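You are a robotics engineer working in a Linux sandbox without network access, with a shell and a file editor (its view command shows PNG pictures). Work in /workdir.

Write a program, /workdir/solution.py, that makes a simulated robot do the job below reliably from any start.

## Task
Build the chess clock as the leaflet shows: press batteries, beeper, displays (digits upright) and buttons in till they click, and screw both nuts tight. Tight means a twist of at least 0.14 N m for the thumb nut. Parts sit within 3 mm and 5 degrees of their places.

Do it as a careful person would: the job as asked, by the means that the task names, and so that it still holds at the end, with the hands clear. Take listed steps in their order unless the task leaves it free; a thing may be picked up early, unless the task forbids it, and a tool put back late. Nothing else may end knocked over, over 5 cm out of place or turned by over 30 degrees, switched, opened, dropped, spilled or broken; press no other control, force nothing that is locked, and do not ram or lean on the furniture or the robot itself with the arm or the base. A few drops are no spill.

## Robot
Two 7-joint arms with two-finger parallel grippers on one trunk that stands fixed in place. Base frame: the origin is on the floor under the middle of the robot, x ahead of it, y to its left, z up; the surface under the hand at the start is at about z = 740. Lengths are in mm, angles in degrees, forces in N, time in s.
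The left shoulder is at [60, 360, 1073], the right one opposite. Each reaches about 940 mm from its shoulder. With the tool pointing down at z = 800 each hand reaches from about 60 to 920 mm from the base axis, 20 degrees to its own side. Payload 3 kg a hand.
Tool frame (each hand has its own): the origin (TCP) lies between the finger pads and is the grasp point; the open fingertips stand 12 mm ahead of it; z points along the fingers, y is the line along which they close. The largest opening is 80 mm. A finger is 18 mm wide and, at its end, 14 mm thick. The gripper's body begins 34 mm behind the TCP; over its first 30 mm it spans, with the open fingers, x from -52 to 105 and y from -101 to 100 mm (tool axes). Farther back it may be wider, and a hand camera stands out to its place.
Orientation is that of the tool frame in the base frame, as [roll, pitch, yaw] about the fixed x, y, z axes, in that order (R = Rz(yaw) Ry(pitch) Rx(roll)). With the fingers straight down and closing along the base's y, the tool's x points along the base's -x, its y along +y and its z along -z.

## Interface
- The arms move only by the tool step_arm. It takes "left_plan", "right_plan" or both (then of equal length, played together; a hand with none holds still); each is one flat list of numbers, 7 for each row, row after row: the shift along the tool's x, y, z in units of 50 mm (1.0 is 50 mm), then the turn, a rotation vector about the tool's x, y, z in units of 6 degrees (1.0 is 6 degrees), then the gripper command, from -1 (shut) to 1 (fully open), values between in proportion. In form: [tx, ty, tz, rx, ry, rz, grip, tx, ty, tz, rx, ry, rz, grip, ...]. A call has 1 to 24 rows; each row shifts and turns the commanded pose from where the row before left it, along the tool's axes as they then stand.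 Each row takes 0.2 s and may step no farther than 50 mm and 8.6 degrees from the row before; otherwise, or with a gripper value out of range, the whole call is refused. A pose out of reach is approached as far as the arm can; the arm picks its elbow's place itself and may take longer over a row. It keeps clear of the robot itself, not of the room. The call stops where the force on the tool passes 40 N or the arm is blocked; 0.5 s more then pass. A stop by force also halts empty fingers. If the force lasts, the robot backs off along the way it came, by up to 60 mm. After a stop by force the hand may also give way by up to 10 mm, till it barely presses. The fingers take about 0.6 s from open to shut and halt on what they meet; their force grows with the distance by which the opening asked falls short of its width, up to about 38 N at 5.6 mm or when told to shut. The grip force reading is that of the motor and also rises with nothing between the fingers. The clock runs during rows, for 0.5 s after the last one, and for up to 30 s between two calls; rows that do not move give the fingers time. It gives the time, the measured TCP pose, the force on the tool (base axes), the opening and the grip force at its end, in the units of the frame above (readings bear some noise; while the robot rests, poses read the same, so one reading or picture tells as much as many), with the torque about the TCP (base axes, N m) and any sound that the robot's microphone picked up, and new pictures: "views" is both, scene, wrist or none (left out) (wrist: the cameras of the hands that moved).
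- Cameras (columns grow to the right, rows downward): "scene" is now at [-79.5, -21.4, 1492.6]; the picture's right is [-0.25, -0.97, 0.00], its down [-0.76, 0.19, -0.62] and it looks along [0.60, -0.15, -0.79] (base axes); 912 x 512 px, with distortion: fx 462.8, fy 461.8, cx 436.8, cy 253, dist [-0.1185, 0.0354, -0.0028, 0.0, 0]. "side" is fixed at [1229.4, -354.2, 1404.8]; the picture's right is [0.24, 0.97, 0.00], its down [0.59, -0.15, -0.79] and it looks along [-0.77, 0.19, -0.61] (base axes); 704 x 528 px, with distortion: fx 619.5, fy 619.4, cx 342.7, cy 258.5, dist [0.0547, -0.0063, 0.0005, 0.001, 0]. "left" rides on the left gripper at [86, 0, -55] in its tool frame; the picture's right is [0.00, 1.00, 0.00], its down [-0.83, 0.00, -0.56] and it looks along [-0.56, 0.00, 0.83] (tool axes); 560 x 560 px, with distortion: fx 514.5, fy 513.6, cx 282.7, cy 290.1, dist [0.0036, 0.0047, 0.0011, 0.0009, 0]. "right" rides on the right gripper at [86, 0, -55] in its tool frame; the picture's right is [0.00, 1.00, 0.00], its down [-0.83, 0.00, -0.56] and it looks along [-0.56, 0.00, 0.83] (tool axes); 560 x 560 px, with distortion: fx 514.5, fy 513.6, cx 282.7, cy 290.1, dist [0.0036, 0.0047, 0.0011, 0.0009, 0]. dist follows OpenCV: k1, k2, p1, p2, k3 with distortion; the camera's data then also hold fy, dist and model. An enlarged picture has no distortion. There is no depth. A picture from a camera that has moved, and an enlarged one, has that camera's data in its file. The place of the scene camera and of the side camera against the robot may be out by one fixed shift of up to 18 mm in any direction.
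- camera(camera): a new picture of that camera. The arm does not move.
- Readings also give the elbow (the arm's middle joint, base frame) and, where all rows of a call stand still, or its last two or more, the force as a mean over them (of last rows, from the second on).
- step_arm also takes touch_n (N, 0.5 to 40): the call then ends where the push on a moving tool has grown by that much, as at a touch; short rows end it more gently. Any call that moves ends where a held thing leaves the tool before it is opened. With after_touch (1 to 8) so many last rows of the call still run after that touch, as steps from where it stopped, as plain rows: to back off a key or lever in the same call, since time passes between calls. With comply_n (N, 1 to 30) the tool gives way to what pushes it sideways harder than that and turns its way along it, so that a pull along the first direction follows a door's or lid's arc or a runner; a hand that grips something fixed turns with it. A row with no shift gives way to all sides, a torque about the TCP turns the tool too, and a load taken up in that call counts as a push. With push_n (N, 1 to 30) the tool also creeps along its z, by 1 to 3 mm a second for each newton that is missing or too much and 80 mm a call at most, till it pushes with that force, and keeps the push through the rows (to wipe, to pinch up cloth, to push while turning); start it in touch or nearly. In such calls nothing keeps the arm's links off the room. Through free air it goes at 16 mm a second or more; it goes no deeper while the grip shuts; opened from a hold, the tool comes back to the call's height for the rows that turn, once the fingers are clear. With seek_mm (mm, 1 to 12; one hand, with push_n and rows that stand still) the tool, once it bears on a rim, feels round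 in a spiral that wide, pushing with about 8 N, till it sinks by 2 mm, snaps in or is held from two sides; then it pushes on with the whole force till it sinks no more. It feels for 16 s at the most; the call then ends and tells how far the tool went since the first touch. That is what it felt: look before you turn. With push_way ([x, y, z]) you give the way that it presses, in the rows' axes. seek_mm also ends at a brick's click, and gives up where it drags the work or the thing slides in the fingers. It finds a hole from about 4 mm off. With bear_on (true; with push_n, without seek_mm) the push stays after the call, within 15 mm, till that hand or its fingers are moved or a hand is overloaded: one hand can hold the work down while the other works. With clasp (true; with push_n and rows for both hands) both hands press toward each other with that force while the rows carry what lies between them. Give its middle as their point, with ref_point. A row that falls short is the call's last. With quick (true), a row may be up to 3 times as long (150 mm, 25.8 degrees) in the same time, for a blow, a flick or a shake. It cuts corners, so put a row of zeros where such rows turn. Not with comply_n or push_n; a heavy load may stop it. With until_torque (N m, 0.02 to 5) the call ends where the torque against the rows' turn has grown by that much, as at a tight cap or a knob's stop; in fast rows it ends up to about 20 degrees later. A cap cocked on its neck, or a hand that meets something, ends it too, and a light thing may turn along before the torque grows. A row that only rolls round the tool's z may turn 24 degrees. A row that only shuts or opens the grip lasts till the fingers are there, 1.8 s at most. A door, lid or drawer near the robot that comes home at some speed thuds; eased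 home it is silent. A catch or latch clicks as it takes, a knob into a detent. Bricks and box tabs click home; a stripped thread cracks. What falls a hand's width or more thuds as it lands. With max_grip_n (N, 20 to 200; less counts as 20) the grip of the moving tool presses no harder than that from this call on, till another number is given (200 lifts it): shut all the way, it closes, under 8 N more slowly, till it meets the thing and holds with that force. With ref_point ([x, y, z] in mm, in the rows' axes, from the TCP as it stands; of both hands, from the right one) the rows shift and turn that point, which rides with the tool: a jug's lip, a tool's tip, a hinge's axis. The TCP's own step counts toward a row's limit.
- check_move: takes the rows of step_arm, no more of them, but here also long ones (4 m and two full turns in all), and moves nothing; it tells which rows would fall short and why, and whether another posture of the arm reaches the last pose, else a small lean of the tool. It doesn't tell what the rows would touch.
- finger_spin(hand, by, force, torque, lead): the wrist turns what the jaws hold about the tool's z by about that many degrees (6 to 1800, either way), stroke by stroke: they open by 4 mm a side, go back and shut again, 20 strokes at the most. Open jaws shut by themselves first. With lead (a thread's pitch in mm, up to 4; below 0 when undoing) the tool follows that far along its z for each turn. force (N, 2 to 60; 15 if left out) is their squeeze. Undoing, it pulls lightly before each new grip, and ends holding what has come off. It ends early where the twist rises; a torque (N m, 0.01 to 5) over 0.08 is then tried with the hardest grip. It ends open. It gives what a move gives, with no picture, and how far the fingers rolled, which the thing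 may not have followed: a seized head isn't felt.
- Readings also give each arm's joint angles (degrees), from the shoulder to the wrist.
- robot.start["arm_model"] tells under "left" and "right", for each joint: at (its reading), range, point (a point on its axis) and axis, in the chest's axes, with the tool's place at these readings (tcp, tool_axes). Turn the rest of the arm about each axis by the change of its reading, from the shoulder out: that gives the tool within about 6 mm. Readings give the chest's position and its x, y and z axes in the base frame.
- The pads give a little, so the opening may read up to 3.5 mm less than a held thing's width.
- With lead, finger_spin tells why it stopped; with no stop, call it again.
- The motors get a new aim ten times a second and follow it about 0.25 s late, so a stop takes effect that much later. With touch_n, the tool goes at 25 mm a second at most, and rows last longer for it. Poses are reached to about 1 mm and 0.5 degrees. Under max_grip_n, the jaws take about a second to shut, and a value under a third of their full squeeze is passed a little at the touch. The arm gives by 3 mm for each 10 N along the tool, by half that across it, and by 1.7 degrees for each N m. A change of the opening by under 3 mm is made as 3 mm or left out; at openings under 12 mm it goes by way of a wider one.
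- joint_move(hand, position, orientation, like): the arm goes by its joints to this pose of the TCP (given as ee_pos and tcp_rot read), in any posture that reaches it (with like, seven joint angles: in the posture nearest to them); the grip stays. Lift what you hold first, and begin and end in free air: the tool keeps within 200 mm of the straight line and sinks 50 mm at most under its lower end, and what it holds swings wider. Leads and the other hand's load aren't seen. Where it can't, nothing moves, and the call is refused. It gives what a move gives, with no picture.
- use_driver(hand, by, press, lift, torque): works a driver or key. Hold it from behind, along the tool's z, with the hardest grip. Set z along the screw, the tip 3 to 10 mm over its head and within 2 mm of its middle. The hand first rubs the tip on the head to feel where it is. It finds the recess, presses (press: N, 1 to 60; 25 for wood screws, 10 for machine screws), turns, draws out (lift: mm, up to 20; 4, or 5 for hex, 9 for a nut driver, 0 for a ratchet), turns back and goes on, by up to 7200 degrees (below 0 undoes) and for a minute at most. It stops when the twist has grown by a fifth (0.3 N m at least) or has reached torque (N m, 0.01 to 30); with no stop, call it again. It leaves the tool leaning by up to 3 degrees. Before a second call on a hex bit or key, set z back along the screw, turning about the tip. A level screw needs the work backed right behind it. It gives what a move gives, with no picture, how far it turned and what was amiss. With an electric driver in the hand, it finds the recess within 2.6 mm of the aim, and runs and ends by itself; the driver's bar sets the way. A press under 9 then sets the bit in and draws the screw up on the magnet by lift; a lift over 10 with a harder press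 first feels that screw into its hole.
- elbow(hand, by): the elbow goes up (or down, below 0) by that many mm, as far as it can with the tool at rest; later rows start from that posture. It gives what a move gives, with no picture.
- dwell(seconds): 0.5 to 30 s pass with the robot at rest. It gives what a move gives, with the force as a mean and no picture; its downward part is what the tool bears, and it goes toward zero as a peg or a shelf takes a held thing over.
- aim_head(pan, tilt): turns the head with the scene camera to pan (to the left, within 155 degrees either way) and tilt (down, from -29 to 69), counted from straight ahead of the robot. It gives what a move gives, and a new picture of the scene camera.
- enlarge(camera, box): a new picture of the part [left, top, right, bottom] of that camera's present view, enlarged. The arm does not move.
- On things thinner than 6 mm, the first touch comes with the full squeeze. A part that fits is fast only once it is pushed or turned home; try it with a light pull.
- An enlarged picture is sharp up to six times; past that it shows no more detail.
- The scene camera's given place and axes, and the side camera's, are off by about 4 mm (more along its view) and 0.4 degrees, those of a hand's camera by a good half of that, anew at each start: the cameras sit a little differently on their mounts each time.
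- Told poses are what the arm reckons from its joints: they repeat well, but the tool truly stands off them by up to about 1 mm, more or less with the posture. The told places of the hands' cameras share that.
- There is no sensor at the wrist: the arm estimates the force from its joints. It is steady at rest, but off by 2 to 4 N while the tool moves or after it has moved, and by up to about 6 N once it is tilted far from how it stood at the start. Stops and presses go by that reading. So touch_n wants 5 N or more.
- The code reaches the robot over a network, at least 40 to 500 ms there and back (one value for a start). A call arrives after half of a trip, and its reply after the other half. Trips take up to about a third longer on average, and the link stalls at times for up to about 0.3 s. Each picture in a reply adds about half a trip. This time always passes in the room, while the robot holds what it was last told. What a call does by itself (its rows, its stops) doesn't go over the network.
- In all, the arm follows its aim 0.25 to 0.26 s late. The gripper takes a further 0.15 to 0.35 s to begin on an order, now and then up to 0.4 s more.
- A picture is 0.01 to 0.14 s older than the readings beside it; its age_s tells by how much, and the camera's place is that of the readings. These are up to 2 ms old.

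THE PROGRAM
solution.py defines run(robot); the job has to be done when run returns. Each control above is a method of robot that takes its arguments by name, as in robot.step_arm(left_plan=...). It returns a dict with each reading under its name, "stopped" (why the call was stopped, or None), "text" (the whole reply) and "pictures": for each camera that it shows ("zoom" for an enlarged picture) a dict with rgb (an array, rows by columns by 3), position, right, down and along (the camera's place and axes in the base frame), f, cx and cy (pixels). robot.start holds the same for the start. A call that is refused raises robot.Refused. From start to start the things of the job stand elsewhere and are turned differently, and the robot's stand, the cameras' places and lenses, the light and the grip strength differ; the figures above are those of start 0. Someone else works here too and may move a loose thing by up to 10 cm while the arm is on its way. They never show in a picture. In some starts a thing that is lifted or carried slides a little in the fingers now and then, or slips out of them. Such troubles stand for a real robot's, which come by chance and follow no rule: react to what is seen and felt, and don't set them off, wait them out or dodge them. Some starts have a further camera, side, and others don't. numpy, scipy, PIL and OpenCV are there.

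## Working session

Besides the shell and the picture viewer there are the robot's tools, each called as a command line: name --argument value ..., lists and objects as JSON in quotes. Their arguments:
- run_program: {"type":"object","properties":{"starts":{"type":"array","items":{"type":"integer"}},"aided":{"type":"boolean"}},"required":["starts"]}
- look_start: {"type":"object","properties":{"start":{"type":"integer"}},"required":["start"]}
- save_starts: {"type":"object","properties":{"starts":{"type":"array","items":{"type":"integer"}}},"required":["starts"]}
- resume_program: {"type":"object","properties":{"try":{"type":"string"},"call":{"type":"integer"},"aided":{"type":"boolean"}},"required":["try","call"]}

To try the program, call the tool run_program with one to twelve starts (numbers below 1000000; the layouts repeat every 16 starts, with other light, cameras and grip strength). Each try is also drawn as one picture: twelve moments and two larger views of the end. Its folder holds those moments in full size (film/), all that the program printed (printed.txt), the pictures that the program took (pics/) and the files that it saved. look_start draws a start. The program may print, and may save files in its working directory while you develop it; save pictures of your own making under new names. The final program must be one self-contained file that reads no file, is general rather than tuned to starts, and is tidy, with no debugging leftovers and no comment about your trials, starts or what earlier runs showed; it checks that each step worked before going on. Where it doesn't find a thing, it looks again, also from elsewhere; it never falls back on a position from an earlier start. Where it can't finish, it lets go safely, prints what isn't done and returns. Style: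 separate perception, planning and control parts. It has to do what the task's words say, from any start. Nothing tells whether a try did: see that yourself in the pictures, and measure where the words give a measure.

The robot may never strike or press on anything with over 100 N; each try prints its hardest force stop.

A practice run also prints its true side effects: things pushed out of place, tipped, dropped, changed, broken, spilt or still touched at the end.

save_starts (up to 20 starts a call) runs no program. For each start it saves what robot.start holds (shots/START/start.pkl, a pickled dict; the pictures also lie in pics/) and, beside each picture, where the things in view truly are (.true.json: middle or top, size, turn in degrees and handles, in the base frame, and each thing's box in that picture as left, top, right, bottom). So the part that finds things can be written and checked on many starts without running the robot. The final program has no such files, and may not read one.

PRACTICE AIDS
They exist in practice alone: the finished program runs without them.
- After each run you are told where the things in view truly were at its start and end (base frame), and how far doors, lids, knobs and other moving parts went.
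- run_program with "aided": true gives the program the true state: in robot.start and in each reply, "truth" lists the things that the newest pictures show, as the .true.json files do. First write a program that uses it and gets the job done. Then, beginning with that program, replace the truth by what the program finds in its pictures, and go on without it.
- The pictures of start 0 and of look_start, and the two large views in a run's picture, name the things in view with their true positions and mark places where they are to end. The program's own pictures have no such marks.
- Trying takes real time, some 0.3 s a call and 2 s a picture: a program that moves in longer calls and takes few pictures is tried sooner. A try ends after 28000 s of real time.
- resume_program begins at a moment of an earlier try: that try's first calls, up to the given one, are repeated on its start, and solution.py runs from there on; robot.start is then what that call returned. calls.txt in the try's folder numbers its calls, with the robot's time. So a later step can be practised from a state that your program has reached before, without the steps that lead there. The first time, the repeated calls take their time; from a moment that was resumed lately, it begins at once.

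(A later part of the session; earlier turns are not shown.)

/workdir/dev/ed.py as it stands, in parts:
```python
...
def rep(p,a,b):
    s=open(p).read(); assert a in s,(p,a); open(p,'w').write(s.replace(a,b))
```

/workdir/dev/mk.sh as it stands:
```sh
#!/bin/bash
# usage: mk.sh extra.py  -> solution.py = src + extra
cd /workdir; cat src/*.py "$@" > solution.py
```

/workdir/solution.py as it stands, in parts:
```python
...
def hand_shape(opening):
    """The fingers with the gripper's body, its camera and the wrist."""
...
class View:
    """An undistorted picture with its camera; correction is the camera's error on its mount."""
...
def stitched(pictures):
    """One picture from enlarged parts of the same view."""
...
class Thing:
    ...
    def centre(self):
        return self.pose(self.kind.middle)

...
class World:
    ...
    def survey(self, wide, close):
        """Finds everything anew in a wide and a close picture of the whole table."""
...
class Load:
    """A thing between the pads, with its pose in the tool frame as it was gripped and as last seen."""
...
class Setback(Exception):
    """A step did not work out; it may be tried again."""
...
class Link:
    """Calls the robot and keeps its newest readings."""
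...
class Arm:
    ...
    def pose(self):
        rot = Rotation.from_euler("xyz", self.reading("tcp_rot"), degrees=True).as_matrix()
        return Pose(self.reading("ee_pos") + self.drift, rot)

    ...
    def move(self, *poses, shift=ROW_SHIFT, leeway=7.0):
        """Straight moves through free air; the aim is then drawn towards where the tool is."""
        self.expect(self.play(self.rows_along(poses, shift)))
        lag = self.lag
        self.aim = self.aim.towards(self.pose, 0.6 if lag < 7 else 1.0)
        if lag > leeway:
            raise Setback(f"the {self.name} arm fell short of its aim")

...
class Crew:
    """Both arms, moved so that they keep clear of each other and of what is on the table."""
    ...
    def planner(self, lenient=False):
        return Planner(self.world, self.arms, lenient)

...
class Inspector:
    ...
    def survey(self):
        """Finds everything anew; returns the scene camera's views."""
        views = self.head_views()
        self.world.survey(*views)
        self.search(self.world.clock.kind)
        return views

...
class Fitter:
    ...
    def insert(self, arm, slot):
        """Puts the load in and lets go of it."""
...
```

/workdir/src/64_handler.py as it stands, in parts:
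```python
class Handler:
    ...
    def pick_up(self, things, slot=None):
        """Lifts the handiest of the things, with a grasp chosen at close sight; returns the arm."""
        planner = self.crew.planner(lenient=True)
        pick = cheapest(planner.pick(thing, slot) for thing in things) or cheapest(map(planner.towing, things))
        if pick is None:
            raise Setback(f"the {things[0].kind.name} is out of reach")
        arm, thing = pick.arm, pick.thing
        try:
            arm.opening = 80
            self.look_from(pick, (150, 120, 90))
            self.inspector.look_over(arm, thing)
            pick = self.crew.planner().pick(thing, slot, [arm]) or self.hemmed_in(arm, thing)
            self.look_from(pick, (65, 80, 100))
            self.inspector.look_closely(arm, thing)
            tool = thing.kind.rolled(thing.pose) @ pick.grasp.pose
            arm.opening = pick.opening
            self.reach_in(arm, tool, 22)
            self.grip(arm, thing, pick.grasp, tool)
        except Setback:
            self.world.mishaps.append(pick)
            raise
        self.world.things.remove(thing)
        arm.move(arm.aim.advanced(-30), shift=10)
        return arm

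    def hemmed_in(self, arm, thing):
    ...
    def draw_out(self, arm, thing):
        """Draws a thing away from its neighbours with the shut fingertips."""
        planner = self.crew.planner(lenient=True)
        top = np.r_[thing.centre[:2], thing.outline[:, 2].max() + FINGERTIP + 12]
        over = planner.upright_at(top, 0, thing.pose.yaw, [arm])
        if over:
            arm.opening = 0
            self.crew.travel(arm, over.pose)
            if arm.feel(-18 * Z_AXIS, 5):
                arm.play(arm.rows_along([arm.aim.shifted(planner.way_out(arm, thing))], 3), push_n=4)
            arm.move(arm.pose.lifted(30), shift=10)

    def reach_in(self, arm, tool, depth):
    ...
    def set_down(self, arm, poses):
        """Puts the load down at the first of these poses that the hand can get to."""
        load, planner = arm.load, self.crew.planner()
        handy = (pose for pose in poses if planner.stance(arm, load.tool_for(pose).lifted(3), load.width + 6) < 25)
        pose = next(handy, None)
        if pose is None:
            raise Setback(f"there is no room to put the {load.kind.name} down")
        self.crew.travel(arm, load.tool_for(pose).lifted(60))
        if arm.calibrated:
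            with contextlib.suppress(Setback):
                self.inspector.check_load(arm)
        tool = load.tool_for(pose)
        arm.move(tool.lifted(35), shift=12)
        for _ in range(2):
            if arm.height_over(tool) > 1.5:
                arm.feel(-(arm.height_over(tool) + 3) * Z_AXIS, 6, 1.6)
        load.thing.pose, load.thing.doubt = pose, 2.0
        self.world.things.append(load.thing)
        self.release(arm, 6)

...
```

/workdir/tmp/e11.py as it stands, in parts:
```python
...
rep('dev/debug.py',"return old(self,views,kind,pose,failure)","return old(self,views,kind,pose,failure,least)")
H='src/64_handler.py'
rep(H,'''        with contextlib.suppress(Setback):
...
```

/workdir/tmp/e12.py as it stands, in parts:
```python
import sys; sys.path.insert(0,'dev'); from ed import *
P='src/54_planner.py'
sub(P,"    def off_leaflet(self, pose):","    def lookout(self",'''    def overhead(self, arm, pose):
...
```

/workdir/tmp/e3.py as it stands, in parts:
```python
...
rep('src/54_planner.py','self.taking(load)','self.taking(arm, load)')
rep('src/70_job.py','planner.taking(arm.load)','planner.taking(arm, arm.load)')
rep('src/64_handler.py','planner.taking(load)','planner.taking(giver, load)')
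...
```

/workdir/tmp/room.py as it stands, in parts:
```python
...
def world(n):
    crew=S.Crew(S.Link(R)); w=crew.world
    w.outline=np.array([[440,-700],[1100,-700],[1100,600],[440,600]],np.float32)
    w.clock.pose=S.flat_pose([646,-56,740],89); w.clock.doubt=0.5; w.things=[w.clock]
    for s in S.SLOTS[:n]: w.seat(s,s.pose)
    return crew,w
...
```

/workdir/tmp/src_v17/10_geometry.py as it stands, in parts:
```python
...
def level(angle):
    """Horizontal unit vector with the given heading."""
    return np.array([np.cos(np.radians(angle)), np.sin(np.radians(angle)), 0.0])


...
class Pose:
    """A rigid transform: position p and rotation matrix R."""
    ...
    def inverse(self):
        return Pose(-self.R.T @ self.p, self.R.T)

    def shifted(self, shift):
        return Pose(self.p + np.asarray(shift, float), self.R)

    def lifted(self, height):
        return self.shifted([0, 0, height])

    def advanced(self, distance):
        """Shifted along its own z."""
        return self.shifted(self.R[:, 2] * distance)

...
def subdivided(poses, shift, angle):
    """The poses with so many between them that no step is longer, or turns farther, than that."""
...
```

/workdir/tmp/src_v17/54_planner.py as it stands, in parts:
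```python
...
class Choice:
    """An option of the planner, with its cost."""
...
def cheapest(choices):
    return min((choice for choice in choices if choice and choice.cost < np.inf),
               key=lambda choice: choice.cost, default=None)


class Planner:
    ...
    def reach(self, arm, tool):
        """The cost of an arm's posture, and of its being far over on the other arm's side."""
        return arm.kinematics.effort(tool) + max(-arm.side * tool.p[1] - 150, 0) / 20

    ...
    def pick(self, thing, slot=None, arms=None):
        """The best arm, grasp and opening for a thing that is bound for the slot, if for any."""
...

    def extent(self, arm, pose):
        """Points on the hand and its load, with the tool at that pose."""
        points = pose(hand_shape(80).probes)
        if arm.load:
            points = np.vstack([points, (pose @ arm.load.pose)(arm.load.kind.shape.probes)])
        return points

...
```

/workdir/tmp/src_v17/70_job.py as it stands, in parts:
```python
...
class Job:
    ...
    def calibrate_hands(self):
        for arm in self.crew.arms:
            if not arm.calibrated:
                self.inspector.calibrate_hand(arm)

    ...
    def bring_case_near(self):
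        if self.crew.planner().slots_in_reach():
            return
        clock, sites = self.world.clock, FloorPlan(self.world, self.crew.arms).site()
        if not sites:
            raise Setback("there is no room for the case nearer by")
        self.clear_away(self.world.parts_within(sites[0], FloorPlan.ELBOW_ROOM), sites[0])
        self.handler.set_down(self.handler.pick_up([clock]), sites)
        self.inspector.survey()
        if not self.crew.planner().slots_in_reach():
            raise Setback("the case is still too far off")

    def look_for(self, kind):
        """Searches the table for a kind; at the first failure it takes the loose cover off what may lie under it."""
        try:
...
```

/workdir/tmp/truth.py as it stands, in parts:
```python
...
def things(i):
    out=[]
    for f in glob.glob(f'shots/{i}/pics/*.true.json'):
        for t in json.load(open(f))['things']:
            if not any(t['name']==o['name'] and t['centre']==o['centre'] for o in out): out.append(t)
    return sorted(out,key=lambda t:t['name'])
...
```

```bash
cd /workdir && python - <<'E'
import sys; sys.path.insert(0,'dev')
from ed import rep
rep('src/54_planner.py','''    def extent(self, arm, pose):''','''    def lift_off(self, arm):
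        """The way up for a new load; from the table's edge it first goes low inwards, where there is a free lane."""
        def margin(pose):
            return cv2.pointPolygonTest(self.world.outline, pose.p[:2].tolist(), True)

        def tightness(pose):
            bodies = (hand_shape(load.width), pose), (load.kind.shape, pose @ load.pose)
            return max(map(self.crowding_of, bodies))

        load, options = arm.load, []
        for rise, angle in itertools.product((5, 14), range(0, 360, 20)):
            low = arm.aim.advanced(-rise)
            inner = low.shifted(55 * level(angle))
            gain = margin(inner) - margin(low)
            if margin(low) < 75 and gain > 35 and max(map(tightness, subdivided([low, inner], 6, 90))) < 1.2:
                cost = rise - gain / 3 + self.reach(arm, inner)
                options.append(Choice(cost, way=[low, inner, inner.advanced(rise - 30)]))
        best = cheapest(options)
        return best.way if best else [arm.aim.advanced(-30)]

    def extent(self, arm, pose):''')
rep('src/64_handler.py','''        arm.move(arm.aim.advanced(-30), shift=10)
        return arm
''','''        arm.move(*self.crew.planner().lift_off(arm), shift=10)
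        return arm
''')
rep('src/64_handler.py','''push_n=4)
            arm.move(arm.pose.lifted(30), shift=10)''','''push_n=4)
            arm.aim = arm.pose
            arm.move(arm.aim.lifted(30), shift=10)''')
rep('src/70_job.py','''            return
        clock, sites = self.world.clock''','''            return
        with contextlib.suppress(Setback):
            self.calibrate_hands()
        clock, sites = self.world.clock''')
rep('src/70_job.py','''            raise Setback("the case is still too far off")
''','''            raise Setback("the case is still too far off")
        for arm in self.crew.arms:
            arm.calibrated = False          # the case can now be seen from more sides
''')
E
grep -n "def subdivided" -A12 src/10_geometry.py; dev/mk.sh; cp solution.py tmp/v18.py; cp tmp/final_v17.py solution.py
cat > tmp/lo.py <<'E'
import sys,pickle,numpy as np,time,importlib,json,glob
from PIL import Image
sys.path.insert(0,'.'); sys.path.insert(0,'tmp')
S=importlib.import_module(sys.argv[1])
for run in sys.argv[2:]:
    class R:
        start=pickle.load(open('shots/2071/start.pkl','rb'))
        class Refused(Exception): pass
    def pic(n):
        d=json.load(open(f'runs/{run}/pics/{n}.json')); d['rgb']=np.array(Image.open(f'runs/{run}/pics/{n}.png').convert('RGB')); return d
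    crew=S.Crew(S.Link(R)); w=crew.world
    wide=S.View(pic('006_scene')); close=S.View(S.stitched([pic(f'{n:03d}_zoom') for n in range(7,13)]),S.Pose(),wide.palette)
    w.survey(wide,close); print(run,len(w.things))
    for t in list(w.things):
        m=S.cv2.pointPolygonTest(w.outline,t.centre[:2].tolist(),True)
        if t.kind not in S.PARTS or m>90: continue
        p=crew.planner().pick(t)
        if not p: print('  no pick',t.kind.name); continue
        a=p.arm; a.aim=p.tool; a.load=S.Load(t,p.grasp.pose.inverse(),p.grasp.width); w.things.remove(t)
        t0=time.time(); way=crew.planner().lift_off(a)
        print('  ',t.kind.name,t.centre.round(),round(m),[(q.p-p.tool.p).round().tolist() for q in way],'%.1fs'%(time.time()-t0),flush=True)
        w.things.append(t); a.load=None
E
(timeout 250 python tmp/lo.py v18 081_start2093 081_start2084 081_start2086 > tmp/lo1.txt 2>&1 &  timeout 250 python tmp/lo.py v18 081_start2087 081_start2091 081_start2099 > tmp/lo2.txt 2>&1; wait); cat tmp/lo1.txt tmp/lo2.txt
```

```text
94:def subdivided(poses, shift, angle):
95-    """The poses with so many between them that no step is longer, or turns farther, than that."""
96-    steps = [poses[0]]
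97-    for last, pose in itertools.pairwise(poses):
98-        step = pose.offset_from(last)
99-        count = int(max(np.linalg.norm(step[:3]) / shift, np.linalg.norm(step[3:]) / angle)) + 1
100-        steps += [last.towards(pose, (index + 1) / count) for index in range(count)]
101-    return steps
102-
103-
104-def flat_pose(p, yaw):
105-    return Pose(p, turn([0, 0, yaw]))
106-
081_start2093 20
   display [479.  97. 748.] 54 [[1.0, -0.0, 30.0]] 0.2s
   battery [513. 190. 756.] 87 [[-1.0, 0.0, 30.0]] 0.0s
   nut [ 442. -393.  747.] 20 [[0.0, -0.0, 5.0], [52.0, -19.0, 5.0], [52.0, -19.0, 30.0]] 0.1s
   button [488.   5. 746.] 64 [[0.0, -0.0, 5.0], [52.0, -19.0, 5.0], [52.0, -19.0, 30.0]] 0.2s
   beeper [455. 222. 748.] 28 [[0.0, 0.0, 14.0], [55.0, 0.0, 14.0], [55.0, 0.0, 30.0]] 0.1s
081_start2084 20
   display [428. 208. 751.] 23 [[3.0, 1.0, 14.0], [55.0, -17.0, 14.0], [58.0, -16.0, 29.0]] 0.3s
   nut [ 452. -436.  747.] 41 [[0.0, -0.0, 5.0], [42.0, -35.0, 5.0], [42.0, -35.0, 30.0]] 0.2s
   nut [466. -93. 747.] 59 [[-0.0, -0.0, 14.0], [52.0, -19.0, 14.0], [52.0, -19.0, 30.0]] 0.3s
   white plunger [481. -45. 759.] 74 [[-0.0, -0.0, 5.0], [42.0, 35.0, 5.0], [42.0, 35.0, 30.0]] 0.2s
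   black plunger [ 427. -255.  758.] 18 [[0.0, -0.0, 14.0], [55.0, -0.0, 14.0], [55.0, -0.0, 30.0]] 0.2s
081_start2086 20
   display [422. -35. 747.] 53 [[-0.0, -0.0, 5.0], [55.0, -0.0, 5.0], [53.0, -2.0, 30.0]] 0.3s
   battery [ 417. -113.  747.] 49 [[-1.0, 1.0, 30.0]] 0.5s
   nut [ 396. -363.  747.] 29 [[0.0, -0.0, 14.0], [55.0, -0.0, 14.0], [55.0, -0.0, 30.0]] 0.2s
   button [ 431. -193.  746.] 63 [[-0.0, 0.0, 14.0], [42.0, -35.0, 14.0], [42.0, -35.0, 30.0]] 0.3s
081_start2087 20
   display [538. 213. 749.] 26 [[0.0, -0.0, 14.0], [43.0, -36.0, 14.0], [43.0, -36.0, 30.0]] 0.2s
   battery [602. 262. 755.] 89 [[-1.0, -1.0, 30.0]] 0.0s
   battery [594. 427. 748.] 80 [[-1.0, 0.0, 30.0]] 0.0s
   nut [ 535. -261.  747.] 25 [[0.0, -0.0, 14.0], [55.0, -0.0, 14.0], [55.0, -0.0, 30.0]] 0.2s
   button [580.  22. 746.] 69 [[-0.0, -0.0, 30.0]] 0.4s
081_start2091 20
   nut [ 476. -421.  747.] 66 [[0.0, -0.0, 5.0], [55.0, -0.0, 5.0], [55.0, -0.0, 30.0]] 0.3s
   button [ 440. -171.  747.] 31 [[0.0, -0.0, 14.0], [55.0, -0.0, 14.0], [55.0, -0.0, 30.0]] 0.2s
   button [ 445. -235.  746.] 36 [[-0.0, 0.0, 14.0], [55.0, 0.0, 14.0], [55.0, 0.0, 30.0]] 0.2s
081_start2099 20
   display [527. 384. 757.] 51 [[-0.0, -0.0, 14.0], [55.0, -0.0, 14.0], [55.0, -1.0, 30.0]] 0.1s
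   nut [ 565. -423.  747.] 89 [[0.0, 0.0, 30.0]] 0.0s
   white plunger [ 494. -247.  759.] 19 [[-0.0, -0.0, 14.0], [55.0, -0.0, 14.0], [55.0, -0.0, 30.0]] 0.1s
   button [503.  68. 747.] 27 [[-0.0, 0.0, 5.0], [55.0, 0.0, 5.0], [55.0, 0.0, 30.0]] 0.2s
   beeper [525. -67. 748.] 50 [[0.0, -0.0, 5.0], [55.0, -0.0, 5.0], [55.0, -0.0, 30.0]] 0.2s
```

```bash
cd /workdir && dev/mk.sh && cp solution.py tmp/final_v18.py && rm -rf tmp/src_v18 && cp -r src tmp/src_v18 && diff tmp/final_v17.py solution.py; awk 'length>120' solution.py | wc -l; python dev/unused.py; python -c "import solution"
```

```text
1949a1950,1969
>     def lift_off(self, arm):
>         """The way up for a new load; from the table's edge it first goes low inwards, where there is a free lane."""
>         def margin(pose):
>             return cv2.pointPolygonTest(self.world.outline, pose.p[:2].tolist(), True)
> 
>         def tightness(pose):
>             bodies = (hand_shape(load.width), pose), (load.kind.shape, pose @ load.pose)
>             return max(map(self.crowding_of, bodies))
> 
>         load, options = arm.load, []
>         for rise, angle in itertools.product((5, 14), range(0, 360, 20)):
>             low = arm.aim.advanced(-rise)
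>             inner = low.shifted(55 * level(angle))
>             gain = margin(inner) - margin(low)
>             if margin(low) < 75 and gain > 35 and max(map(tightness, subdivided([low, inner], 6, 90))) < 1.2:
>                 cost = rise - gain / 3 + self.reach(arm, inner)
>                 options.append(Choice(cost, way=[low, inner, inner.advanced(rise - 30)]))
>         best = cheapest(options)
>         return best.way if best else [arm.aim.advanced(-30)]
> 
2537c2557
<         arm.move(arm.aim.advanced(-30), shift=10)
---
>         arm.move(*self.crew.planner().lift_off(arm), shift=10)
2576c2596,2597
<             arm.move(arm.pose.lifted(30), shift=10)
---
>             arm.aim = arm.pose
>             arm.move(arm.aim.lifted(30), shift=10)
2821a2843,2844
>         with contextlib.suppress(Setback):
>             self.calibrate_hands()
2829a2853,2854
>         for arm in self.crew.arms:
>             arm.calibrated = False          # the case can now be seen from more sides
0
long calibrate 36
local strike left_open
local strike left_open
name left_open
name left_open
```

run_program --starts '[2094,2095,2096,2097,2100,2102,2103,2104,2107,2109,2114,2115]'

```text
start 2094: the program ran to its end; ended at 1715 s after 828 calls; force stops 0; side effects: none; picture: runs/082_start2094/film.png
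truly, at the start (base frame, mm): clock case middle [635.0, 65.0, 764.0], turned 11.0 degrees; circuit board middle [778.0, 283.0, 752.0], turned -90.0 degrees; rocker bar middle [622.0, -180.0, 760.0], turned -90.0 degrees; clock cover middle [850.0, -320.0, 754.0], turned -26.0 degrees; white plunger middle [522.0, -186.0, 766.0], turned -169.0 degrees; black plunger middle [523.0, -350.0, 766.0], turned 7.0 degrees; battery middle [497.0, 176.0, 747.0], turned -136.0 degrees; battery middle [609.0, 395.0, 755.0], turned 170.0 degrees; beeper middle [563.0, -51.0, 747.0], turned -42.0 degrees; clock display middle [498.0, 258.0, 747.0], turned -130.0 degrees; clock display middle [600.0, 222.0, 755.0], turned -6.0 degrees; push button middle [783.0, -88.0, 746.0], turned 10.0 degrees; push button middle [513.0, -17.0, 746.0], turned -111.0 degrees; push button middle [517.0, -64.0, 746.0], turned 178.0 degrees; push button middle [537.0, -112.0, 754.0], turned -69.0 degrees; thumb nut middle [775.0, -196.0, 747.0], turned -120.0 degrees
truly, at the end (base frame, mm): clock case middle [636.0, 62.0, 764.0], turned 12.0 degrees; circuit board middle [639.0, 48.0, 770.0], turned 13.0 degrees; rocker bar middle [628.0, 95.0, 770.0], turned -168.0 degrees; clock cover middle [636.0, 62.0, 780.0], turned 12.0 degrees; white plunger middle [580.0, 85.0, 794.0], turned -142.0 degrees; black plunger middle [678.0, 106.0, 793.0], turned 50.0 degrees; battery middle [600.0, 39.0, 755.0], turned 12.0 degrees; battery middle [678.0, 57.0, 755.0], turned 12.0 degrees; beeper middle [639.0, 48.0, 753.0], turned -89.0 degrees; clock display middle [595.0, 50.0, 773.0], turned 13.0 degrees; clock display middle [677.0, 69.0, 773.0], turned 13.0 degrees; push button middle [630.0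, 27.0, 777.0], turned -33.0 degrees; push button middle [605.0, 22.0, 777.0], turned 106.0 degrees; push button middle [655.0, 33.0, 777.0], turned -124.0 degrees; push button middle [681.0, 39.0, 777.0], turned 57.0 degrees; thumb nut middle [571.0, 15.0, 788.0], turned -150.0 degrees
The chess clock is built.

start 2095: the program ran to its end; ended at 1873 s after 847 calls; force stops 0; side effects: none; picture: runs/082_start2095/film.png
truly, at the start (base frame, mm): clock case middle [671.0, 12.0, 764.0], turned -178.0 degrees; circuit board middle [719.0, 171.0, 759.0], turned -59.0 degrees; rocker bar middle [586.0, -163.0, 760.0], turned -91.0 degrees; clock cover middle [724.0, -242.0, 754.0], turned -90.0 degrees; white plunger middle [458.0, -210.0, 758.0], turned 103.0 degrees; black plunger middle [563.0, -431.0, 758.0], turned -92.0 degrees; battery middle [454.0, 116.0, 747.0], turned -116.0 degrees; battery middle [526.0, 38.0, 747.0], turned -136.0 degrees; beeper middle [559.0, 329.0, 755.0], turned 164.0 degrees; clock display middle [522.0, 249.0, 755.0], turned -91.0 degrees; clock display middle [581.0, 414.0, 747.0], turned -19.0 degrees; push button middle [462.0, 242.0, 746.0], turned -125.0 degrees; push button middle [553.0, -111.0, 754.0], turned -19.0 degrees; push button middle [736.0, -399.0, 746.0], turned -2.0 degrees; push button middle [450.0, -36.0, 746.0], turned 74.0 degrees; thumb nut middle [662.0, -119.0, 747.0], turned 177.0 degrees
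truly, at the end (base frame, mm): clock case middle [672.0, 15.0, 764.0], turned -177.0 degrees; circuit board middle [671.0, 29.0, 770.0], turned -177.0 degrees; rocker bar middle [674.0, -19.0, 770.0], turned -177.0 degrees; clock cover middle [672.0, 15.0, 780.0], turned -177.0 degrees; white plunger middle [724.0, -15.0, 794.0], turned 121.0 degrees; black plunger middle [625.0, -22.0, 793.0], turned -44.0 degrees; battery middle [631.0, 26.0, 755.0], turned 3.0 degrees; battery middle [711.0, 31.0, 755.0], turned 3.0 degrees; beeper middle [671.0, 29.0, 753.0], turned -163.0 degrees; clock display middle [630.0, 15.0, 773.0], turned -177.0 degrees; clock display middle [714.0, 20.0, 773.0], turned -177.0 degrees; push button middle [657.0, 47.0, 777.0], turned 48.0 degrees; push button middle [631.0, 45.0, 777.0], turned 5.0 degrees; push button middle [709.0, 50.0, 777.0], turned -84.0 degrees; push button middle [683.0, 48.0, 777.0], turned 140.0 degrees; thumb nut middle [597.0, 42.0, 788.0], turned 110.0 degrees
The chess clock is built.

start 2096: the program ran to its end; ended at 1767 s after 836 calls; force stops 1, the hardest at 41 N; side effects: none; picture: runs/082_start2096/film.png
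truly, at the start (base frame, mm): clock case middle [690.0, -85.0, 764.0], turned 90.0 degrees; circuit board middle [441.0, 133.0, 755.0], turned 103.0 degrees; rocker bar middle [522.0, -280.0, 760.0], turned -90.0 degrees; clock cover middle [676.0, -288.0, 754.0], turned -74.0 degrees; white plunger middle [454.0, -529.0, 758.0], turned -108.0 degrees; black plunger middle [568.0, -211.0, 758.0], turned 171.0 degrees; battery middle [553.0, -32.0, 747.0], turned 137.0 degrees; battery middle [554.0, -147.0, 747.0], turned -3.0 degrees; beeper middle [495.0, -6.0, 747.0], turned 149.0 degrees; clock display middle [470.0, 251.0, 757.0], turned 166.0 degrees; clock display middle [586.0, 266.0, 758.0], turned 41.0 degrees; push button middle [511.0, -112.0, 746.0], turned -17.0 degrees; push button middle [397.0, -384.0, 746.0], turned -87.0 degrees; push button middle [443.0, -345.0, 754.0], turned -89.0 degrees; push button middle [613.0, -414.0, 746.0], turned 67.0 degrees; thumb nut middle [419.0, -121.0, 747.0], turned 83.0 degrees
truly, at the end (base frame, mm): clock case middle [689.0, -85.0, 764.0], turned 84.0 degrees; circuit board middle [703.0, -87.0, 770.0], turned 84.0 degrees; rocker bar middle [656.0, -81.0, 770.0], turned -96.0 degrees; clock cover middle [689.0, -85.0, 780.0], turned 83.0 degrees; white plunger middle [650.0, -132.0, 793.0], turned -55.0 degrees; black plunger middle [662.0, -31.0, 794.0], turned -166.0 degrees; battery middle [698.0, -126.0, 755.0], turned 83.0 degrees; battery middle [707.0, -47.0, 755.0], turned 84.0 degrees; beeper middle [703.0, -86.0, 753.0], turned 142.0 degrees; clock display middle [687.0, -127.0, 773.0], turned 84.0 degrees; clock display middle [696.0, -44.0, 773.0], turned 84.0 degrees; push button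 middle [717.0, -128.0, 777.0], turned -5.0 degrees; push button middle [725.0, -50.0, 777.0], turned 152.0 degrees; push button middle [723.0, -76.0, 777.0], turned -50.0 degrees; push button middle [720.0, -102.0, 777.0], turned -126.0 degrees; thumb nut middle [729.0, -16.0, 788.0], turned 45.0 degrees
The chess clock is built.

start 2097: the program ran to its end; ended at 1717 s after 870 calls; force stops 0; side effects: none; picture: runs/082_start2097/film.png
truly, at the start (base frame, mm): clock case middle [532.0, -36.0, 764.0], turned -176.0 degrees; circuit board middle [637.0, 248.0, 764.0], turned -94.0 degrees; rocker bar middle [522.0, -230.0, 760.0], turned -90.0 degrees; clock cover middle [725.0, -368.0, 754.0], turned -12.0 degrees; white plunger middle [598.0, -189.0, 758.0], turned -109.0 degrees; black plunger middle [429.0, -455.0, 758.0], turned -79.0 degrees; battery middle [601.0, 67.0, 747.0], turned 17.0 degrees; battery middle [406.0, -5.0, 747.0], turned 121.0 degrees; beeper middle [574.0, 185.0, 755.0], turned -108.0 degrees; clock display middle [531.0, 265.0, 760.0], turned -55.0 degrees; clock display middle [667.0, -79.0, 747.0], turned -112.0 degrees; push button middle [532.0, -459.0, 746.0], turned -120.0 degrees; push button middle [526.0, 64.0, 746.0], turned -156.0 degrees; push button middle [485.0, -456.0, 746.0], turned 55.0 degrees; push button middle [408.0, -505.0, 746.0], turned 171.0 degrees; thumb nut middle [604.0, -484.0, 747.0], turned -163.0 degrees
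truly, at the end (base frame, mm): clock case middle [535.0, -41.0, 764.0], turned -176.0 degrees; circuit board middle [534.0, -27.0, 770.0], turned -176.0 degrees; rocker bar middle [537.0, -75.0, 770.0], turned -176.0 degrees; clock cover middle [535.0, -42.0, 780.0], turned -177.0 degrees; white plunger middle [587.0, -72.0, 794.0], turned -91.0 degrees; black plunger middle [487.0, -78.0, 793.0], turned -30.0 degrees; battery middle [494.0, -30.0, 755.0], turned 4.0 degrees; battery middle [574.0, -25.0, 755.0], turned 4.0 degrees; beeper middle [534.0, -27.0, 753.0], turned 85.0 degrees; clock display middle [577.0, -37.0, 773.0], turned -176.0 degrees; clock display middle [493.0, -42.0, 773.0], turned -176.0 degrees; push button middle [572.0, -7.0, 777.0], turned -83.0 degrees; push button middle [520.0, -10.0, 777.0], turned 46.0 degrees; push button middle [546.0, -8.0, 777.0], turned -42.0 degrees; push button middle [494.0, -12.0, 777.0], turned -135.0 degrees; thumb nut middle [606.0, -5.0, 788.0], turned -170.0 degrees
The chess clock is built.

start 2100: the program ran to its end; ended at 2302 s after 892 calls; force stops 0; side effects: none; picture: runs/082_start2100/film.png
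truly, at the start (base frame, mm): clock case middle [610.0, -30.0, 764.0], turned -90.0 degrees; circuit board middle [599.0, 169.0, 763.0], turned -168.0 degrees; rocker bar middle [572.0, -230.0, 760.0], turned -90.0 degrees; clock cover middle [790.0, -337.0, 754.0], turned -30.0 degrees; white plunger middle [481.0, -50.0, 758.0], turned 117.0 degrees; black plunger middle [426.0, -258.0, 758.0], turned -174.0 degrees; battery middle [499.0, 58.0, 747.0], turned -48.0 degrees; battery middle [760.0, 169.0, 747.0], turned 135.0 degrees; beeper middle [516.0, -90.0, 747.0], turned 152.0 degrees; clock display middle [433.0, 202.0, 747.0], turned 110.0 degrees; clock display middle [698.0, 4.0, 747.0], turned 77.0 degrees; push button middle [760.0, -60.0, 746.0], turned -87.0 degrees; push button middle [541.0, -288.0, 754.0], turned -166.0 degrees; push button middle [548.0, -136.0, 746.0], turned -2.0 degrees; push button middle [690.0, -477.0, 746.0], turned -175.0 degrees; thumb nut middle [449.0, -437.0, 747.0], turned 173.0 degrees
truly, at the end (base frame, mm): clock case middle [609.0, -30.0, 764.0], turned -89.0 degrees; circuit board middle [596.0, -30.0, 770.0], turned -89.0 degrees; rocker bar middle [643.0, -29.0, 770.0], turned -89.0 degrees; clock cover middle [609.0, -30.0, 780.0], turned -89.0 degrees; white plunger middle [643.0, 20.0, 794.0], turned 133.0 degrees; black plunger middle [645.0, -79.0, 793.0], turned -158.0 degrees; battery middle [596.0, -70.0, 755.0], turned -89.0 degrees; battery middle [594.0, 10.0, 755.0], turned 91.0 degrees; beeper middle [595.0, -30.0, 753.0], turned 107.0 degrees; clock display middle [608.0, -72.0, 773.0], turned -89.0 degrees; clock display middle [607.0, 12.0, 773.0], turned -89.0 degrees; push button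 middle [578.0, -43.0, 777.0], turned -54.0 degrees; push button middle [577.0, -18.0, 777.0], turned 48.0 degrees; push button middle [578.0, -69.0, 777.0], turned -103.0 degrees; push button middle [577.0, 8.0, 777.0], turned 1.0 degrees; thumb nut middle [578.0, -104.0, 788.0], turned 171.0 degrees
The chess clock is built.

start 2102: the program ran to its end; ended at 1907 s after 915 calls; force stops 0; side effects: none; picture: runs/082_start2102/film.png
truly, at the start (base frame, mm): clock case middle [518.0, -144.0, 764.0], turned -76.0 degrees; circuit board middle [703.0, -156.0, 747.0], turned 83.0 degrees; rocker bar middle [539.0, -336.0, 760.0], turned -90.0 degrees; clock cover middle [649.0, -347.0, 754.0], turned -89.0 degrees; white plunger middle [478.0, -450.0, 766.0], turned -143.0 degrees; black plunger middle [500.0, -619.0, 758.0], turned 124.0 degrees; battery middle [665.0, -16.0, 747.0], turned 89.0 degrees; battery middle [402.0, -111.0, 747.0], turned -24.0 degrees; beeper middle [475.0, 115.0, 755.0], turned -39.0 degrees; clock display middle [407.0, -36.0, 747.0], turned 72.0 degrees; clock display middle [650.0, 179.0, 755.0], turned 35.0 degrees; push button middle [740.0, -338.0, 746.0], turned 143.0 degrees; push button middle [625.0, -167.0, 746.0], turned 57.0 degrees; push button middle [415.0, -189.0, 746.0], turned 172.0 degrees; push button middle [639.0, -492.0, 746.0], turned 179.0 degrees; thumb nut middle [501.0, -350.0, 755.0], turned 68.0 degrees
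truly, at the end (base frame, mm): clock case middle [518.0, -150.0, 764.0], turned -75.0 degrees; circuit board middle [504.0, -154.0, 770.0], turned -75.0 degrees; rocker bar middle [551.0, -141.0, 770.0], turned -75.0 degrees; clock cover middle [518.0, -150.0, 780.0], turned -75.0 degrees; white plunger middle [539.0, -93.0, 794.0], turned -98.0 degrees; black plunger middle [564.0, -190.0, 793.0], turned 169.0 degrees; battery middle [515.0, -192.0, 755.0], turned -75.0 degrees; battery middle [494.0, -115.0, 755.0], turned -75.0 degrees; beeper middle [504.0, -154.0, 753.0], turned 5.0 degrees; clock display middle [527.0, -191.0, 773.0], turned -75.0 degrees; clock display middle [505.0, -110.0, 773.0], turned -75.0 degrees; push button middle [490.0, -171.0, 777.0], turned 174.0 degrees; push button middle [477.0, -121.0, 777.0], turned -161.0 degrees; push button middle [483.0, -146.0, 777.0], turned -93.0 degrees; push button middle [497.0, -196.0, 777.0], turned -64.0 degrees; thumb nut middle [468.0, -88.0, 788.0], turned 69.0 degrees
Setback: the fingers closed to 0.0 mm on the battery.
Setback: the right arm was stopped: stopped in row 20 (right hand): the held thing left the tool; the commanded pose is now the measured one.
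The chess clock is built.

start 2103: the program ran to its end; ended at 2244 s after 1014 calls; force stops 0; side effects: none; picture: runs/082_start2103/film.png
truly, at the start (base frame, mm): clock case middle [725.0, 7.0, 764.0], turned -90.0 degrees; circuit board middle [738.0, 198.0, 763.0], turned -67.0 degrees; rocker bar middle [672.0, -180.0, 760.0], turned -90.0 degrees; clock cover middle [877.0, -284.0, 754.0], turned -22.0 degrees; white plunger middle [813.0, -111.0, 758.0], turned 172.0 degrees; black plunger middle [857.0, -135.0, 758.0], turned 147.0 degrees; battery middle [586.0, 404.0, 747.0], turned -18.0 degrees; battery middle [594.0, 242.0, 755.0], turned 49.0 degrees; beeper middle [630.0, -11.0, 747.0], turned -134.0 degrees; clock display middle [839.0, 238.0, 747.0], turned -75.0 degrees; clock display middle [534.0, 194.0, 747.0], turned -105.0 degrees; push button middle [825.0, -49.0, 746.0], turned 12.0 degrees; push button middle [616.0, -61.0, 746.0], turned -1.0 degrees; push button middle [574.0, 5.0, 746.0], turned -136.0 degrees; push button middle [622.0, 31.0, 746.0], turned 13.0 degrees; thumb nut middle [628.0, -312.0, 755.0], turned -54.0 degrees
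truly, at the end (base frame, mm): clock case middle [617.0, 21.0, 764.0], turned 0.0 degrees; circuit board middle [617.0, 7.0, 770.0], turned -1.0 degrees; rocker bar middle [617.0, 55.0, 770.0], turned -180.0 degrees; clock cover middle [616.0, 22.0, 780.0], turned 0.0 degrees; white plunger middle [566.0, 56.0, 793.0], turned -143.0 degrees; black plunger middle [666.0, 55.0, 794.0], turned 163.0 degrees; battery middle [577.0, 8.0, 755.0], turned -1.0 degrees; battery middle [657.0, 7.0, 755.0], turned 180.0 degrees; beeper middle [617.0, 7.0, 753.0], turned 77.0 degrees; clock display middle [659.0, 19.0, 773.0], turned 0.0 degrees; clock display middle [575.0, 20.0, 773.0], turned -1.0 degrees; push button middle [630.0, -11.0, 777.0], turned -134.0 degrees; push button middle [656.0, -11.0, 777.0], turned -3.0 degrees; push button middle [604.0, -10.0, 777.0], turned 122.0 degrees; push button middle [578.0, -10.0, 777.0], turned -95.0 degrees; thumb nut middle [690.0, -11.0, 788.0], turned -76.0 degrees
Setback: the cover does not go in.
The chess clock is built.

start 2104: the program ran to its end; ended at 2043 s after 1013 calls; force stops 0; side effects: none; picture: runs/082_start2104/film.png
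truly, at the start (base frame, mm): clock case middle [801.0, 42.0, 764.0], turned -89.0 degrees; circuit board middle [609.0, 403.0, 757.0], turned 166.0 degrees; rocker bar middle [682.0, -83.0, 760.0], turned -91.0 degrees; clock cover middle [818.0, -204.0, 754.0], turned -110.0 degrees; white plunger middle [628.0, -159.0, 766.0], turned 104.0 degrees; black plunger middle [658.0, 151.0, 758.0], turned -2.0 degrees; battery middle [869.0, 219.0, 747.0], turned -107.0 degrees; battery middle [524.0, 189.0, 747.0], turned 102.0 degrees; beeper middle [711.0, 118.0, 747.0], turned -83.0 degrees; clock display middle [577.0, 43.0, 747.0], turned 19.0 degrees; clock display middle [588.0, 237.0, 754.0], turned -131.0 degrees; push button middle [650.0, -18.0, 754.0], turned -142.0 degrees; push button middle [677.0, 45.0, 746.0], turned -42.0 degrees; push button middle [683.0, -356.0, 746.0], turned -103.0 degrees; push button middle [653.0, -266.0, 754.0], turned 164.0 degrees; thumb nut middle [623.0, -317.0, 747.0], turned 123.0 degrees
truly, at the end (base frame, mm): clock case middle [570.0, 90.0, 764.0], turned -77.0 degrees; circuit board middle [557.0, 87.0, 770.0], turned -77.0 degrees; rocker bar middle [603.0, 97.0, 770.0], turned 102.0 degrees; clock cover middle [571.0, 90.0, 780.0], turned -77.0 degrees; white plunger middle [593.0, 146.0, 793.0], turned 134.0 degrees; black plunger middle [615.0, 49.0, 794.0], turned 146.0 degrees; battery middle [565.0, 47.0, 755.0], turned 103.0 degrees; battery middle [548.0, 126.0, 755.0], turned -77.0 degrees; clock display middle [560.0, 130.0, 773.0], turned -77.0 degrees; clock display middle [578.0, 48.0, 773.0], turned -77.0 degrees; push button middle [542.0, 70.0, 777.0], turned -52.0 degrees; push button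 middle [537.0, 95.0, 777.0], turned 58.0 degrees; push button middle [531.0, 121.0, 777.0], turned 11.0 degrees; push button middle [548.0, 45.0, 777.0], turned -16.0 degrees; thumb nut middle [555.0, 11.0, 788.0], turned 144.0 degrees; thumb nut middle [523.0, 154.0, 788.0], turned 79.0 degrees
Setback: the rocker bar cannot be put in as it is held.
The chess clock is built.

start 2107: the program ran to its end; ended at 1767 s after 951 calls; force stops 0; side effects: none; picture: runs/082_start2107/film.png
truly, at the start (base frame, mm): clock case middle [553.0, -17.0, 764.0], turned 177.0 degrees; circuit board middle [728.0, 108.0, 747.0], turned -110.0 degrees; rocker bar middle [572.0, -180.0, 760.0], turned -90.0 degrees; clock cover middle [705.0, -201.0, 754.0], turned -95.0 degrees; white plunger middle [651.0, -331.0, 758.0], turned 138.0 degrees; black plunger middle [802.0, -254.0, 758.0], turned 166.0 degrees; battery middle [617.0, 401.0, 755.0], turned -25.0 degrees; battery middle [528.0, 307.0, 755.0], turned -14.0 degrees; beeper middle [597.0, 102.0, 747.0], turned -93.0 degrees; clock display middle [753.0, 279.0, 751.0], turned 139.0 degrees; clock display middle [519.0, 171.0, 752.0], turned -124.0 degrees; push button middle [529.0, 104.0, 746.0], turned -177.0 degrees; push button middle [440.0, -223.0, 746.0], turned 153.0 degrees; push button middle [533.0, -438.0, 746.0], turned 171.0 degrees; push button middle [436.0, -160.0, 746.0], turned -89.0 degrees; thumb nut middle [622.0, -334.0, 750.0], turned -91.0 degrees
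truly, at the end (base frame, mm): clock case middle [547.0, -12.0, 764.0], turned 176.0 degrees; circuit board middle [548.0, 3.0, 770.0], turned 176.0 degrees; rocker bar middle [545.0, -45.0, 770.0], turned 176.0 degrees; clock cover middle [547.0, -11.0, 780.0], turned 176.0 degrees; white plunger middle [594.0, -49.0, 794.0], turned 179.0 degrees; black plunger middle [494.0, -41.0, 793.0], turned -169.0 degrees; battery middle [508.0, 5.0, 755.0], turned -4.0 degrees; battery middle [588.0, -1.0, 755.0], turned -4.0 degrees; beeper middle [548.0, 2.0, 753.0], turned -19.0 degrees; clock display middle [589.0, -12.0, 773.0], turned 176.0 degrees; clock display middle [505.0, -6.0, 773.0], turned 176.0 degrees; push button middle [562.0, 20.0, 777.0], turned -60.0 degrees; push button middle [510.0, 23.0, 777.0], turned -14.0 degrees; push button middle [588.0, 18.0, 777.0], turned -96.0 degrees; push button middle [536.0, 21.0, 777.0], turned -6.0 degrees; thumb nut middle [476.0, 25.0, 788.0], turned 0.0 degrees
Setback: the button 2 cannot be put in as it is held.
Setback: the fingers closed to 0.0 mm on the button.
The chess clock is built.

start 2109: the program ran to its end; ended at 2087 s after 1023 calls; force stops 0; side effects: none; picture: runs/082_start2109/film.png
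truly, at the start (base frame, mm): clock case middle [633.0, 39.0, 764.0], turned -91.0 degrees; circuit board middle [671.0, 226.0, 762.0], turned 85.0 degrees; rocker bar middle [566.0, -158.0, 760.0], turned -88.0 degrees; clock cover middle [704.0, -198.0, 754.0], turned -97.0 degrees; white plunger middle [787.0, -369.0, 758.0], turned 93.0 degrees; black plunger middle [560.0, -394.0, 758.0], turned 17.0 degrees; battery middle [516.0, 447.0, 747.0], turned 17.0 degrees; battery middle [491.0, 196.0, 755.0], turned 161.0 degrees; beeper middle [435.0, 227.0, 747.0], turned 69.0 degrees; clock display middle [521.0, 64.0, 747.0], turned 103.0 degrees; clock display middle [460.0, 106.0, 747.0], turned -90.0 degrees; push button middle [754.0, 77.0, 746.0], turned -82.0 degrees; push button middle [468.0, 17.0, 746.0], turned -54.0 degrees; push button middle [591.0, -249.0, 754.0], turned -102.0 degrees; push button middle [528.0, -124.0, 754.0], turned -60.0 degrees; thumb nut middle [425.0, -372.0, 747.0], turned -2.0 degrees
truly, at the end (base frame, mm): clock case middle [629.0, 39.0, 764.0], turned -95.0 degrees; circuit board middle [615.0, 40.0, 770.0], turned -95.0 degrees; rocker bar middle [662.0, 36.0, 770.0], turned -95.0 degrees; clock cover middle [629.0, 40.0, 780.0], turned -95.0 degrees; white plunger middle [668.0, 87.0, 793.0], turned 134.0 degrees; black plunger middle [659.0, -12.0, 794.0], turned 57.0 degrees; battery middle [618.0, 80.0, 755.0], turned -95.0 degrees; battery middle [611.0, 1.0, 755.0], turned 85.0 degrees; beeper middle [615.0, 40.0, 753.0], turned 49.0 degrees; clock display middle [631.0, 81.0, 773.0], turned -95.0 degrees; clock display middle [624.0, -2.0, 773.0], turned -95.0 degrees; push button middle [596.0, 29.0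, 777.0], turned -62.0 degrees; push button middle [601.0, 81.0, 777.0], turned -2.0 degrees; push button middle [594.0, 3.0, 777.0], turned -173.0 degrees; push button middle [598.0, 55.0, 777.0], turned 54.0 degrees; thumb nut middle [603.0, 115.0, 788.0], turned 12.0 degrees
Setback: the left arm was stopped: stopped in row 4 (left hand): the held thing left the tool; the commanded pose is now the measured one.
Setback: the fingers closed to 0.0 mm on the display.
Setback: the right arm was stopped: stopped in row 6 (right hand): the held thing left the tool; the commanded pose is now the measured one.
The chess clock is built.

start 2114: the program ran to its end; ended at 2247 s after 1053 calls; force stops 0; side effects: none; picture: runs/082_start2114/film.png
truly, at the start (base frame, mm): clock case middle [790.0, -53.0, 764.0], turned -90.0 degrees; circuit board middle [846.0, 225.0, 753.0], turned -174.0 degrees; rocker bar middle [672.0, -280.0, 760.0], turned -90.0 degrees; clock cover middle [838.0, -382.0, 754.0], turned 37.0 degrees; white plunger middle [604.0, -532.0, 758.0], turned -100.0 degrees; black plunger middle [836.0, -245.0, 758.0], turned -58.0 degrees; battery middle [677.0, 29.0, 747.0], turned -177.0 degrees; battery middle [562.0, 32.0, 747.0], turned 160.0 degrees; beeper middle [697.0, -18.0, 747.0], turned -23.0 degrees; clock display middle [583.0, -85.0, 747.0], turned 78.0 degrees; clock display middle [694.0, -152.0, 747.0], turned 40.0 degrees; push button middle [532.0, -428.0, 746.0], turned 120.0 degrees; push button middle [616.0, -161.0, 746.0], turned -18.0 degrees; push button middle [627.0, -238.0, 754.0], turned -147.0 degrees; push button middle [754.0, -220.0, 746.0], turned 133.0 degrees; thumb nut middle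 [645.0, -36.0, 747.0], turned 122.0 degrees
truly, at the end (base frame, mm): clock case middle [593.0, -30.0, 764.0], turned -89.0 degrees; circuit board middle [579.0, -31.0, 770.0], turned -89.0 degrees; rocker bar middle [626.0, -29.0, 770.0], turned -88.0 degrees; clock cover middle [593.0, -31.0, 780.0], turned -89.0 degrees; white plunger middle [626.0, 20.0, 794.0], turned -54.0 degrees; black plunger middle [628.0, -80.0, 793.0], turned -27.0 degrees; battery middle [577.0, 10.0, 755.0], turned 92.0 degrees; battery middle [580.0, -70.0, 755.0], turned -89.0 degrees; beeper middle [579.0, -30.0, 753.0], turned -7.0 degrees; clock display middle [590.0, 12.0, 773.0], turned -89.0 degrees; clock display middle [592.0, -72.0, 773.0], turned -89.0 degrees; push button middle [562.0, -70.0, 777.0], turned -120.0 degrees; push button middle [560.0, -18.0, 777.0], turned -134.0 degrees; push button middle [561.0, -44.0, 777.0], turned -42.0 degrees; push button middle [560.0, 8.0, 777.0], turned 4.0 degrees; thumb nut middle [559.0, 42.0, 788.0], turned -116.0 degrees
Setback: the battery is not where it was.
Setback: the rocker bar cannot be put in as it is held.
The chess clock is built.

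start 2115: the program ran to its end; ended at 2045 s after 988 calls; force stops 0; side effects: none; picture: runs/082_start2115/film.png
truly, at the start (base frame, mm): clock case middle [746.0, -32.0, 764.0], turned -89.0 degrees; circuit board middle [648.0, 426.0, 756.0], turned -82.0 degrees; rocker bar middle [622.0, -180.0, 760.0], turned -90.0 degrees; clock cover middle [752.0, -234.0, 754.0], turned 108.0 degrees; white plunger middle [476.0, -236.0, 758.0], turned 15.0 degrees; black plunger middle [648.0, -370.0, 766.0], turned -95.0 degrees; battery middle [563.0, 125.0, 747.0], turned -77.0 degrees; battery middle [667.0, 108.0, 747.0], turned -19.0 degrees; beeper middle [506.0, -59.0, 747.0], turned -112.0 degrees; clock display middle [509.0, 386.0, 755.0], turned -18.0 degrees; clock display middle [729.0, 222.0, 752.0], turned 147.0 degrees; push button middle [728.0, 112.0, 746.0], turned 170.0 degrees; push button middle [588.0, 20.0, 746.0], turned -117.0 degrees; push button middle [484.0, 74.0, 746.0], turned 125.0 degrees; push button middle [835.0, -86.0, 746.0], turned -35.0 degrees; thumb nut middle [586.0, -22.0, 747.0], turned 154.0 degrees
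truly, at the end (base frame, mm): clock case middle [619.0, -7.0, 764.0], turned -163.0 degrees; circuit board middle [615.0, 7.0, 770.0], turned -163.0 degrees; rocker bar middle [629.0, -39.0, 770.0], turned -163.0 degrees; clock cover middle [619.0, -7.0, 780.0], turned -163.0 degrees; white plunger middle [676.0, -24.0, 794.0], turned 32.0 degrees; black plunger middle [581.0, -54.0, 793.0], turned -33.0 degrees; battery middle [653.0, 18.0, 755.0], turned -163.0 degrees; battery middle [576.0, -6.0, 755.0], turned -163.0 degrees; beeper middle [615.0, 6.0, 753.0], turned -140.0 degrees; clock display middle [579.0, -17.0, 773.0], turned -163.0 degrees; clock display middle [659.0, 8.0, 773.0], turned -163.0 degrees; push button middle [622.0, 28.0, 777.0], turned -25.0 degrees; push button middle [598.0, 20.0, 777.0], turned 24.0 degrees; push button middle [647.0, 35.0, 777.0], turned -69.0 degrees; push button middle [573.0, 13.0, 777.0], turned -121.0 degrees; thumb nut middle [679.0, 44.0, 788.0], turned -90.0 degrees
Setback: the right arm was stopped: stopped in row 4 (right hand): the held thing left the tool; the commanded pose is now the measured one.
Setback: the black plunger is not where it was.
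The chess clock is built.
```

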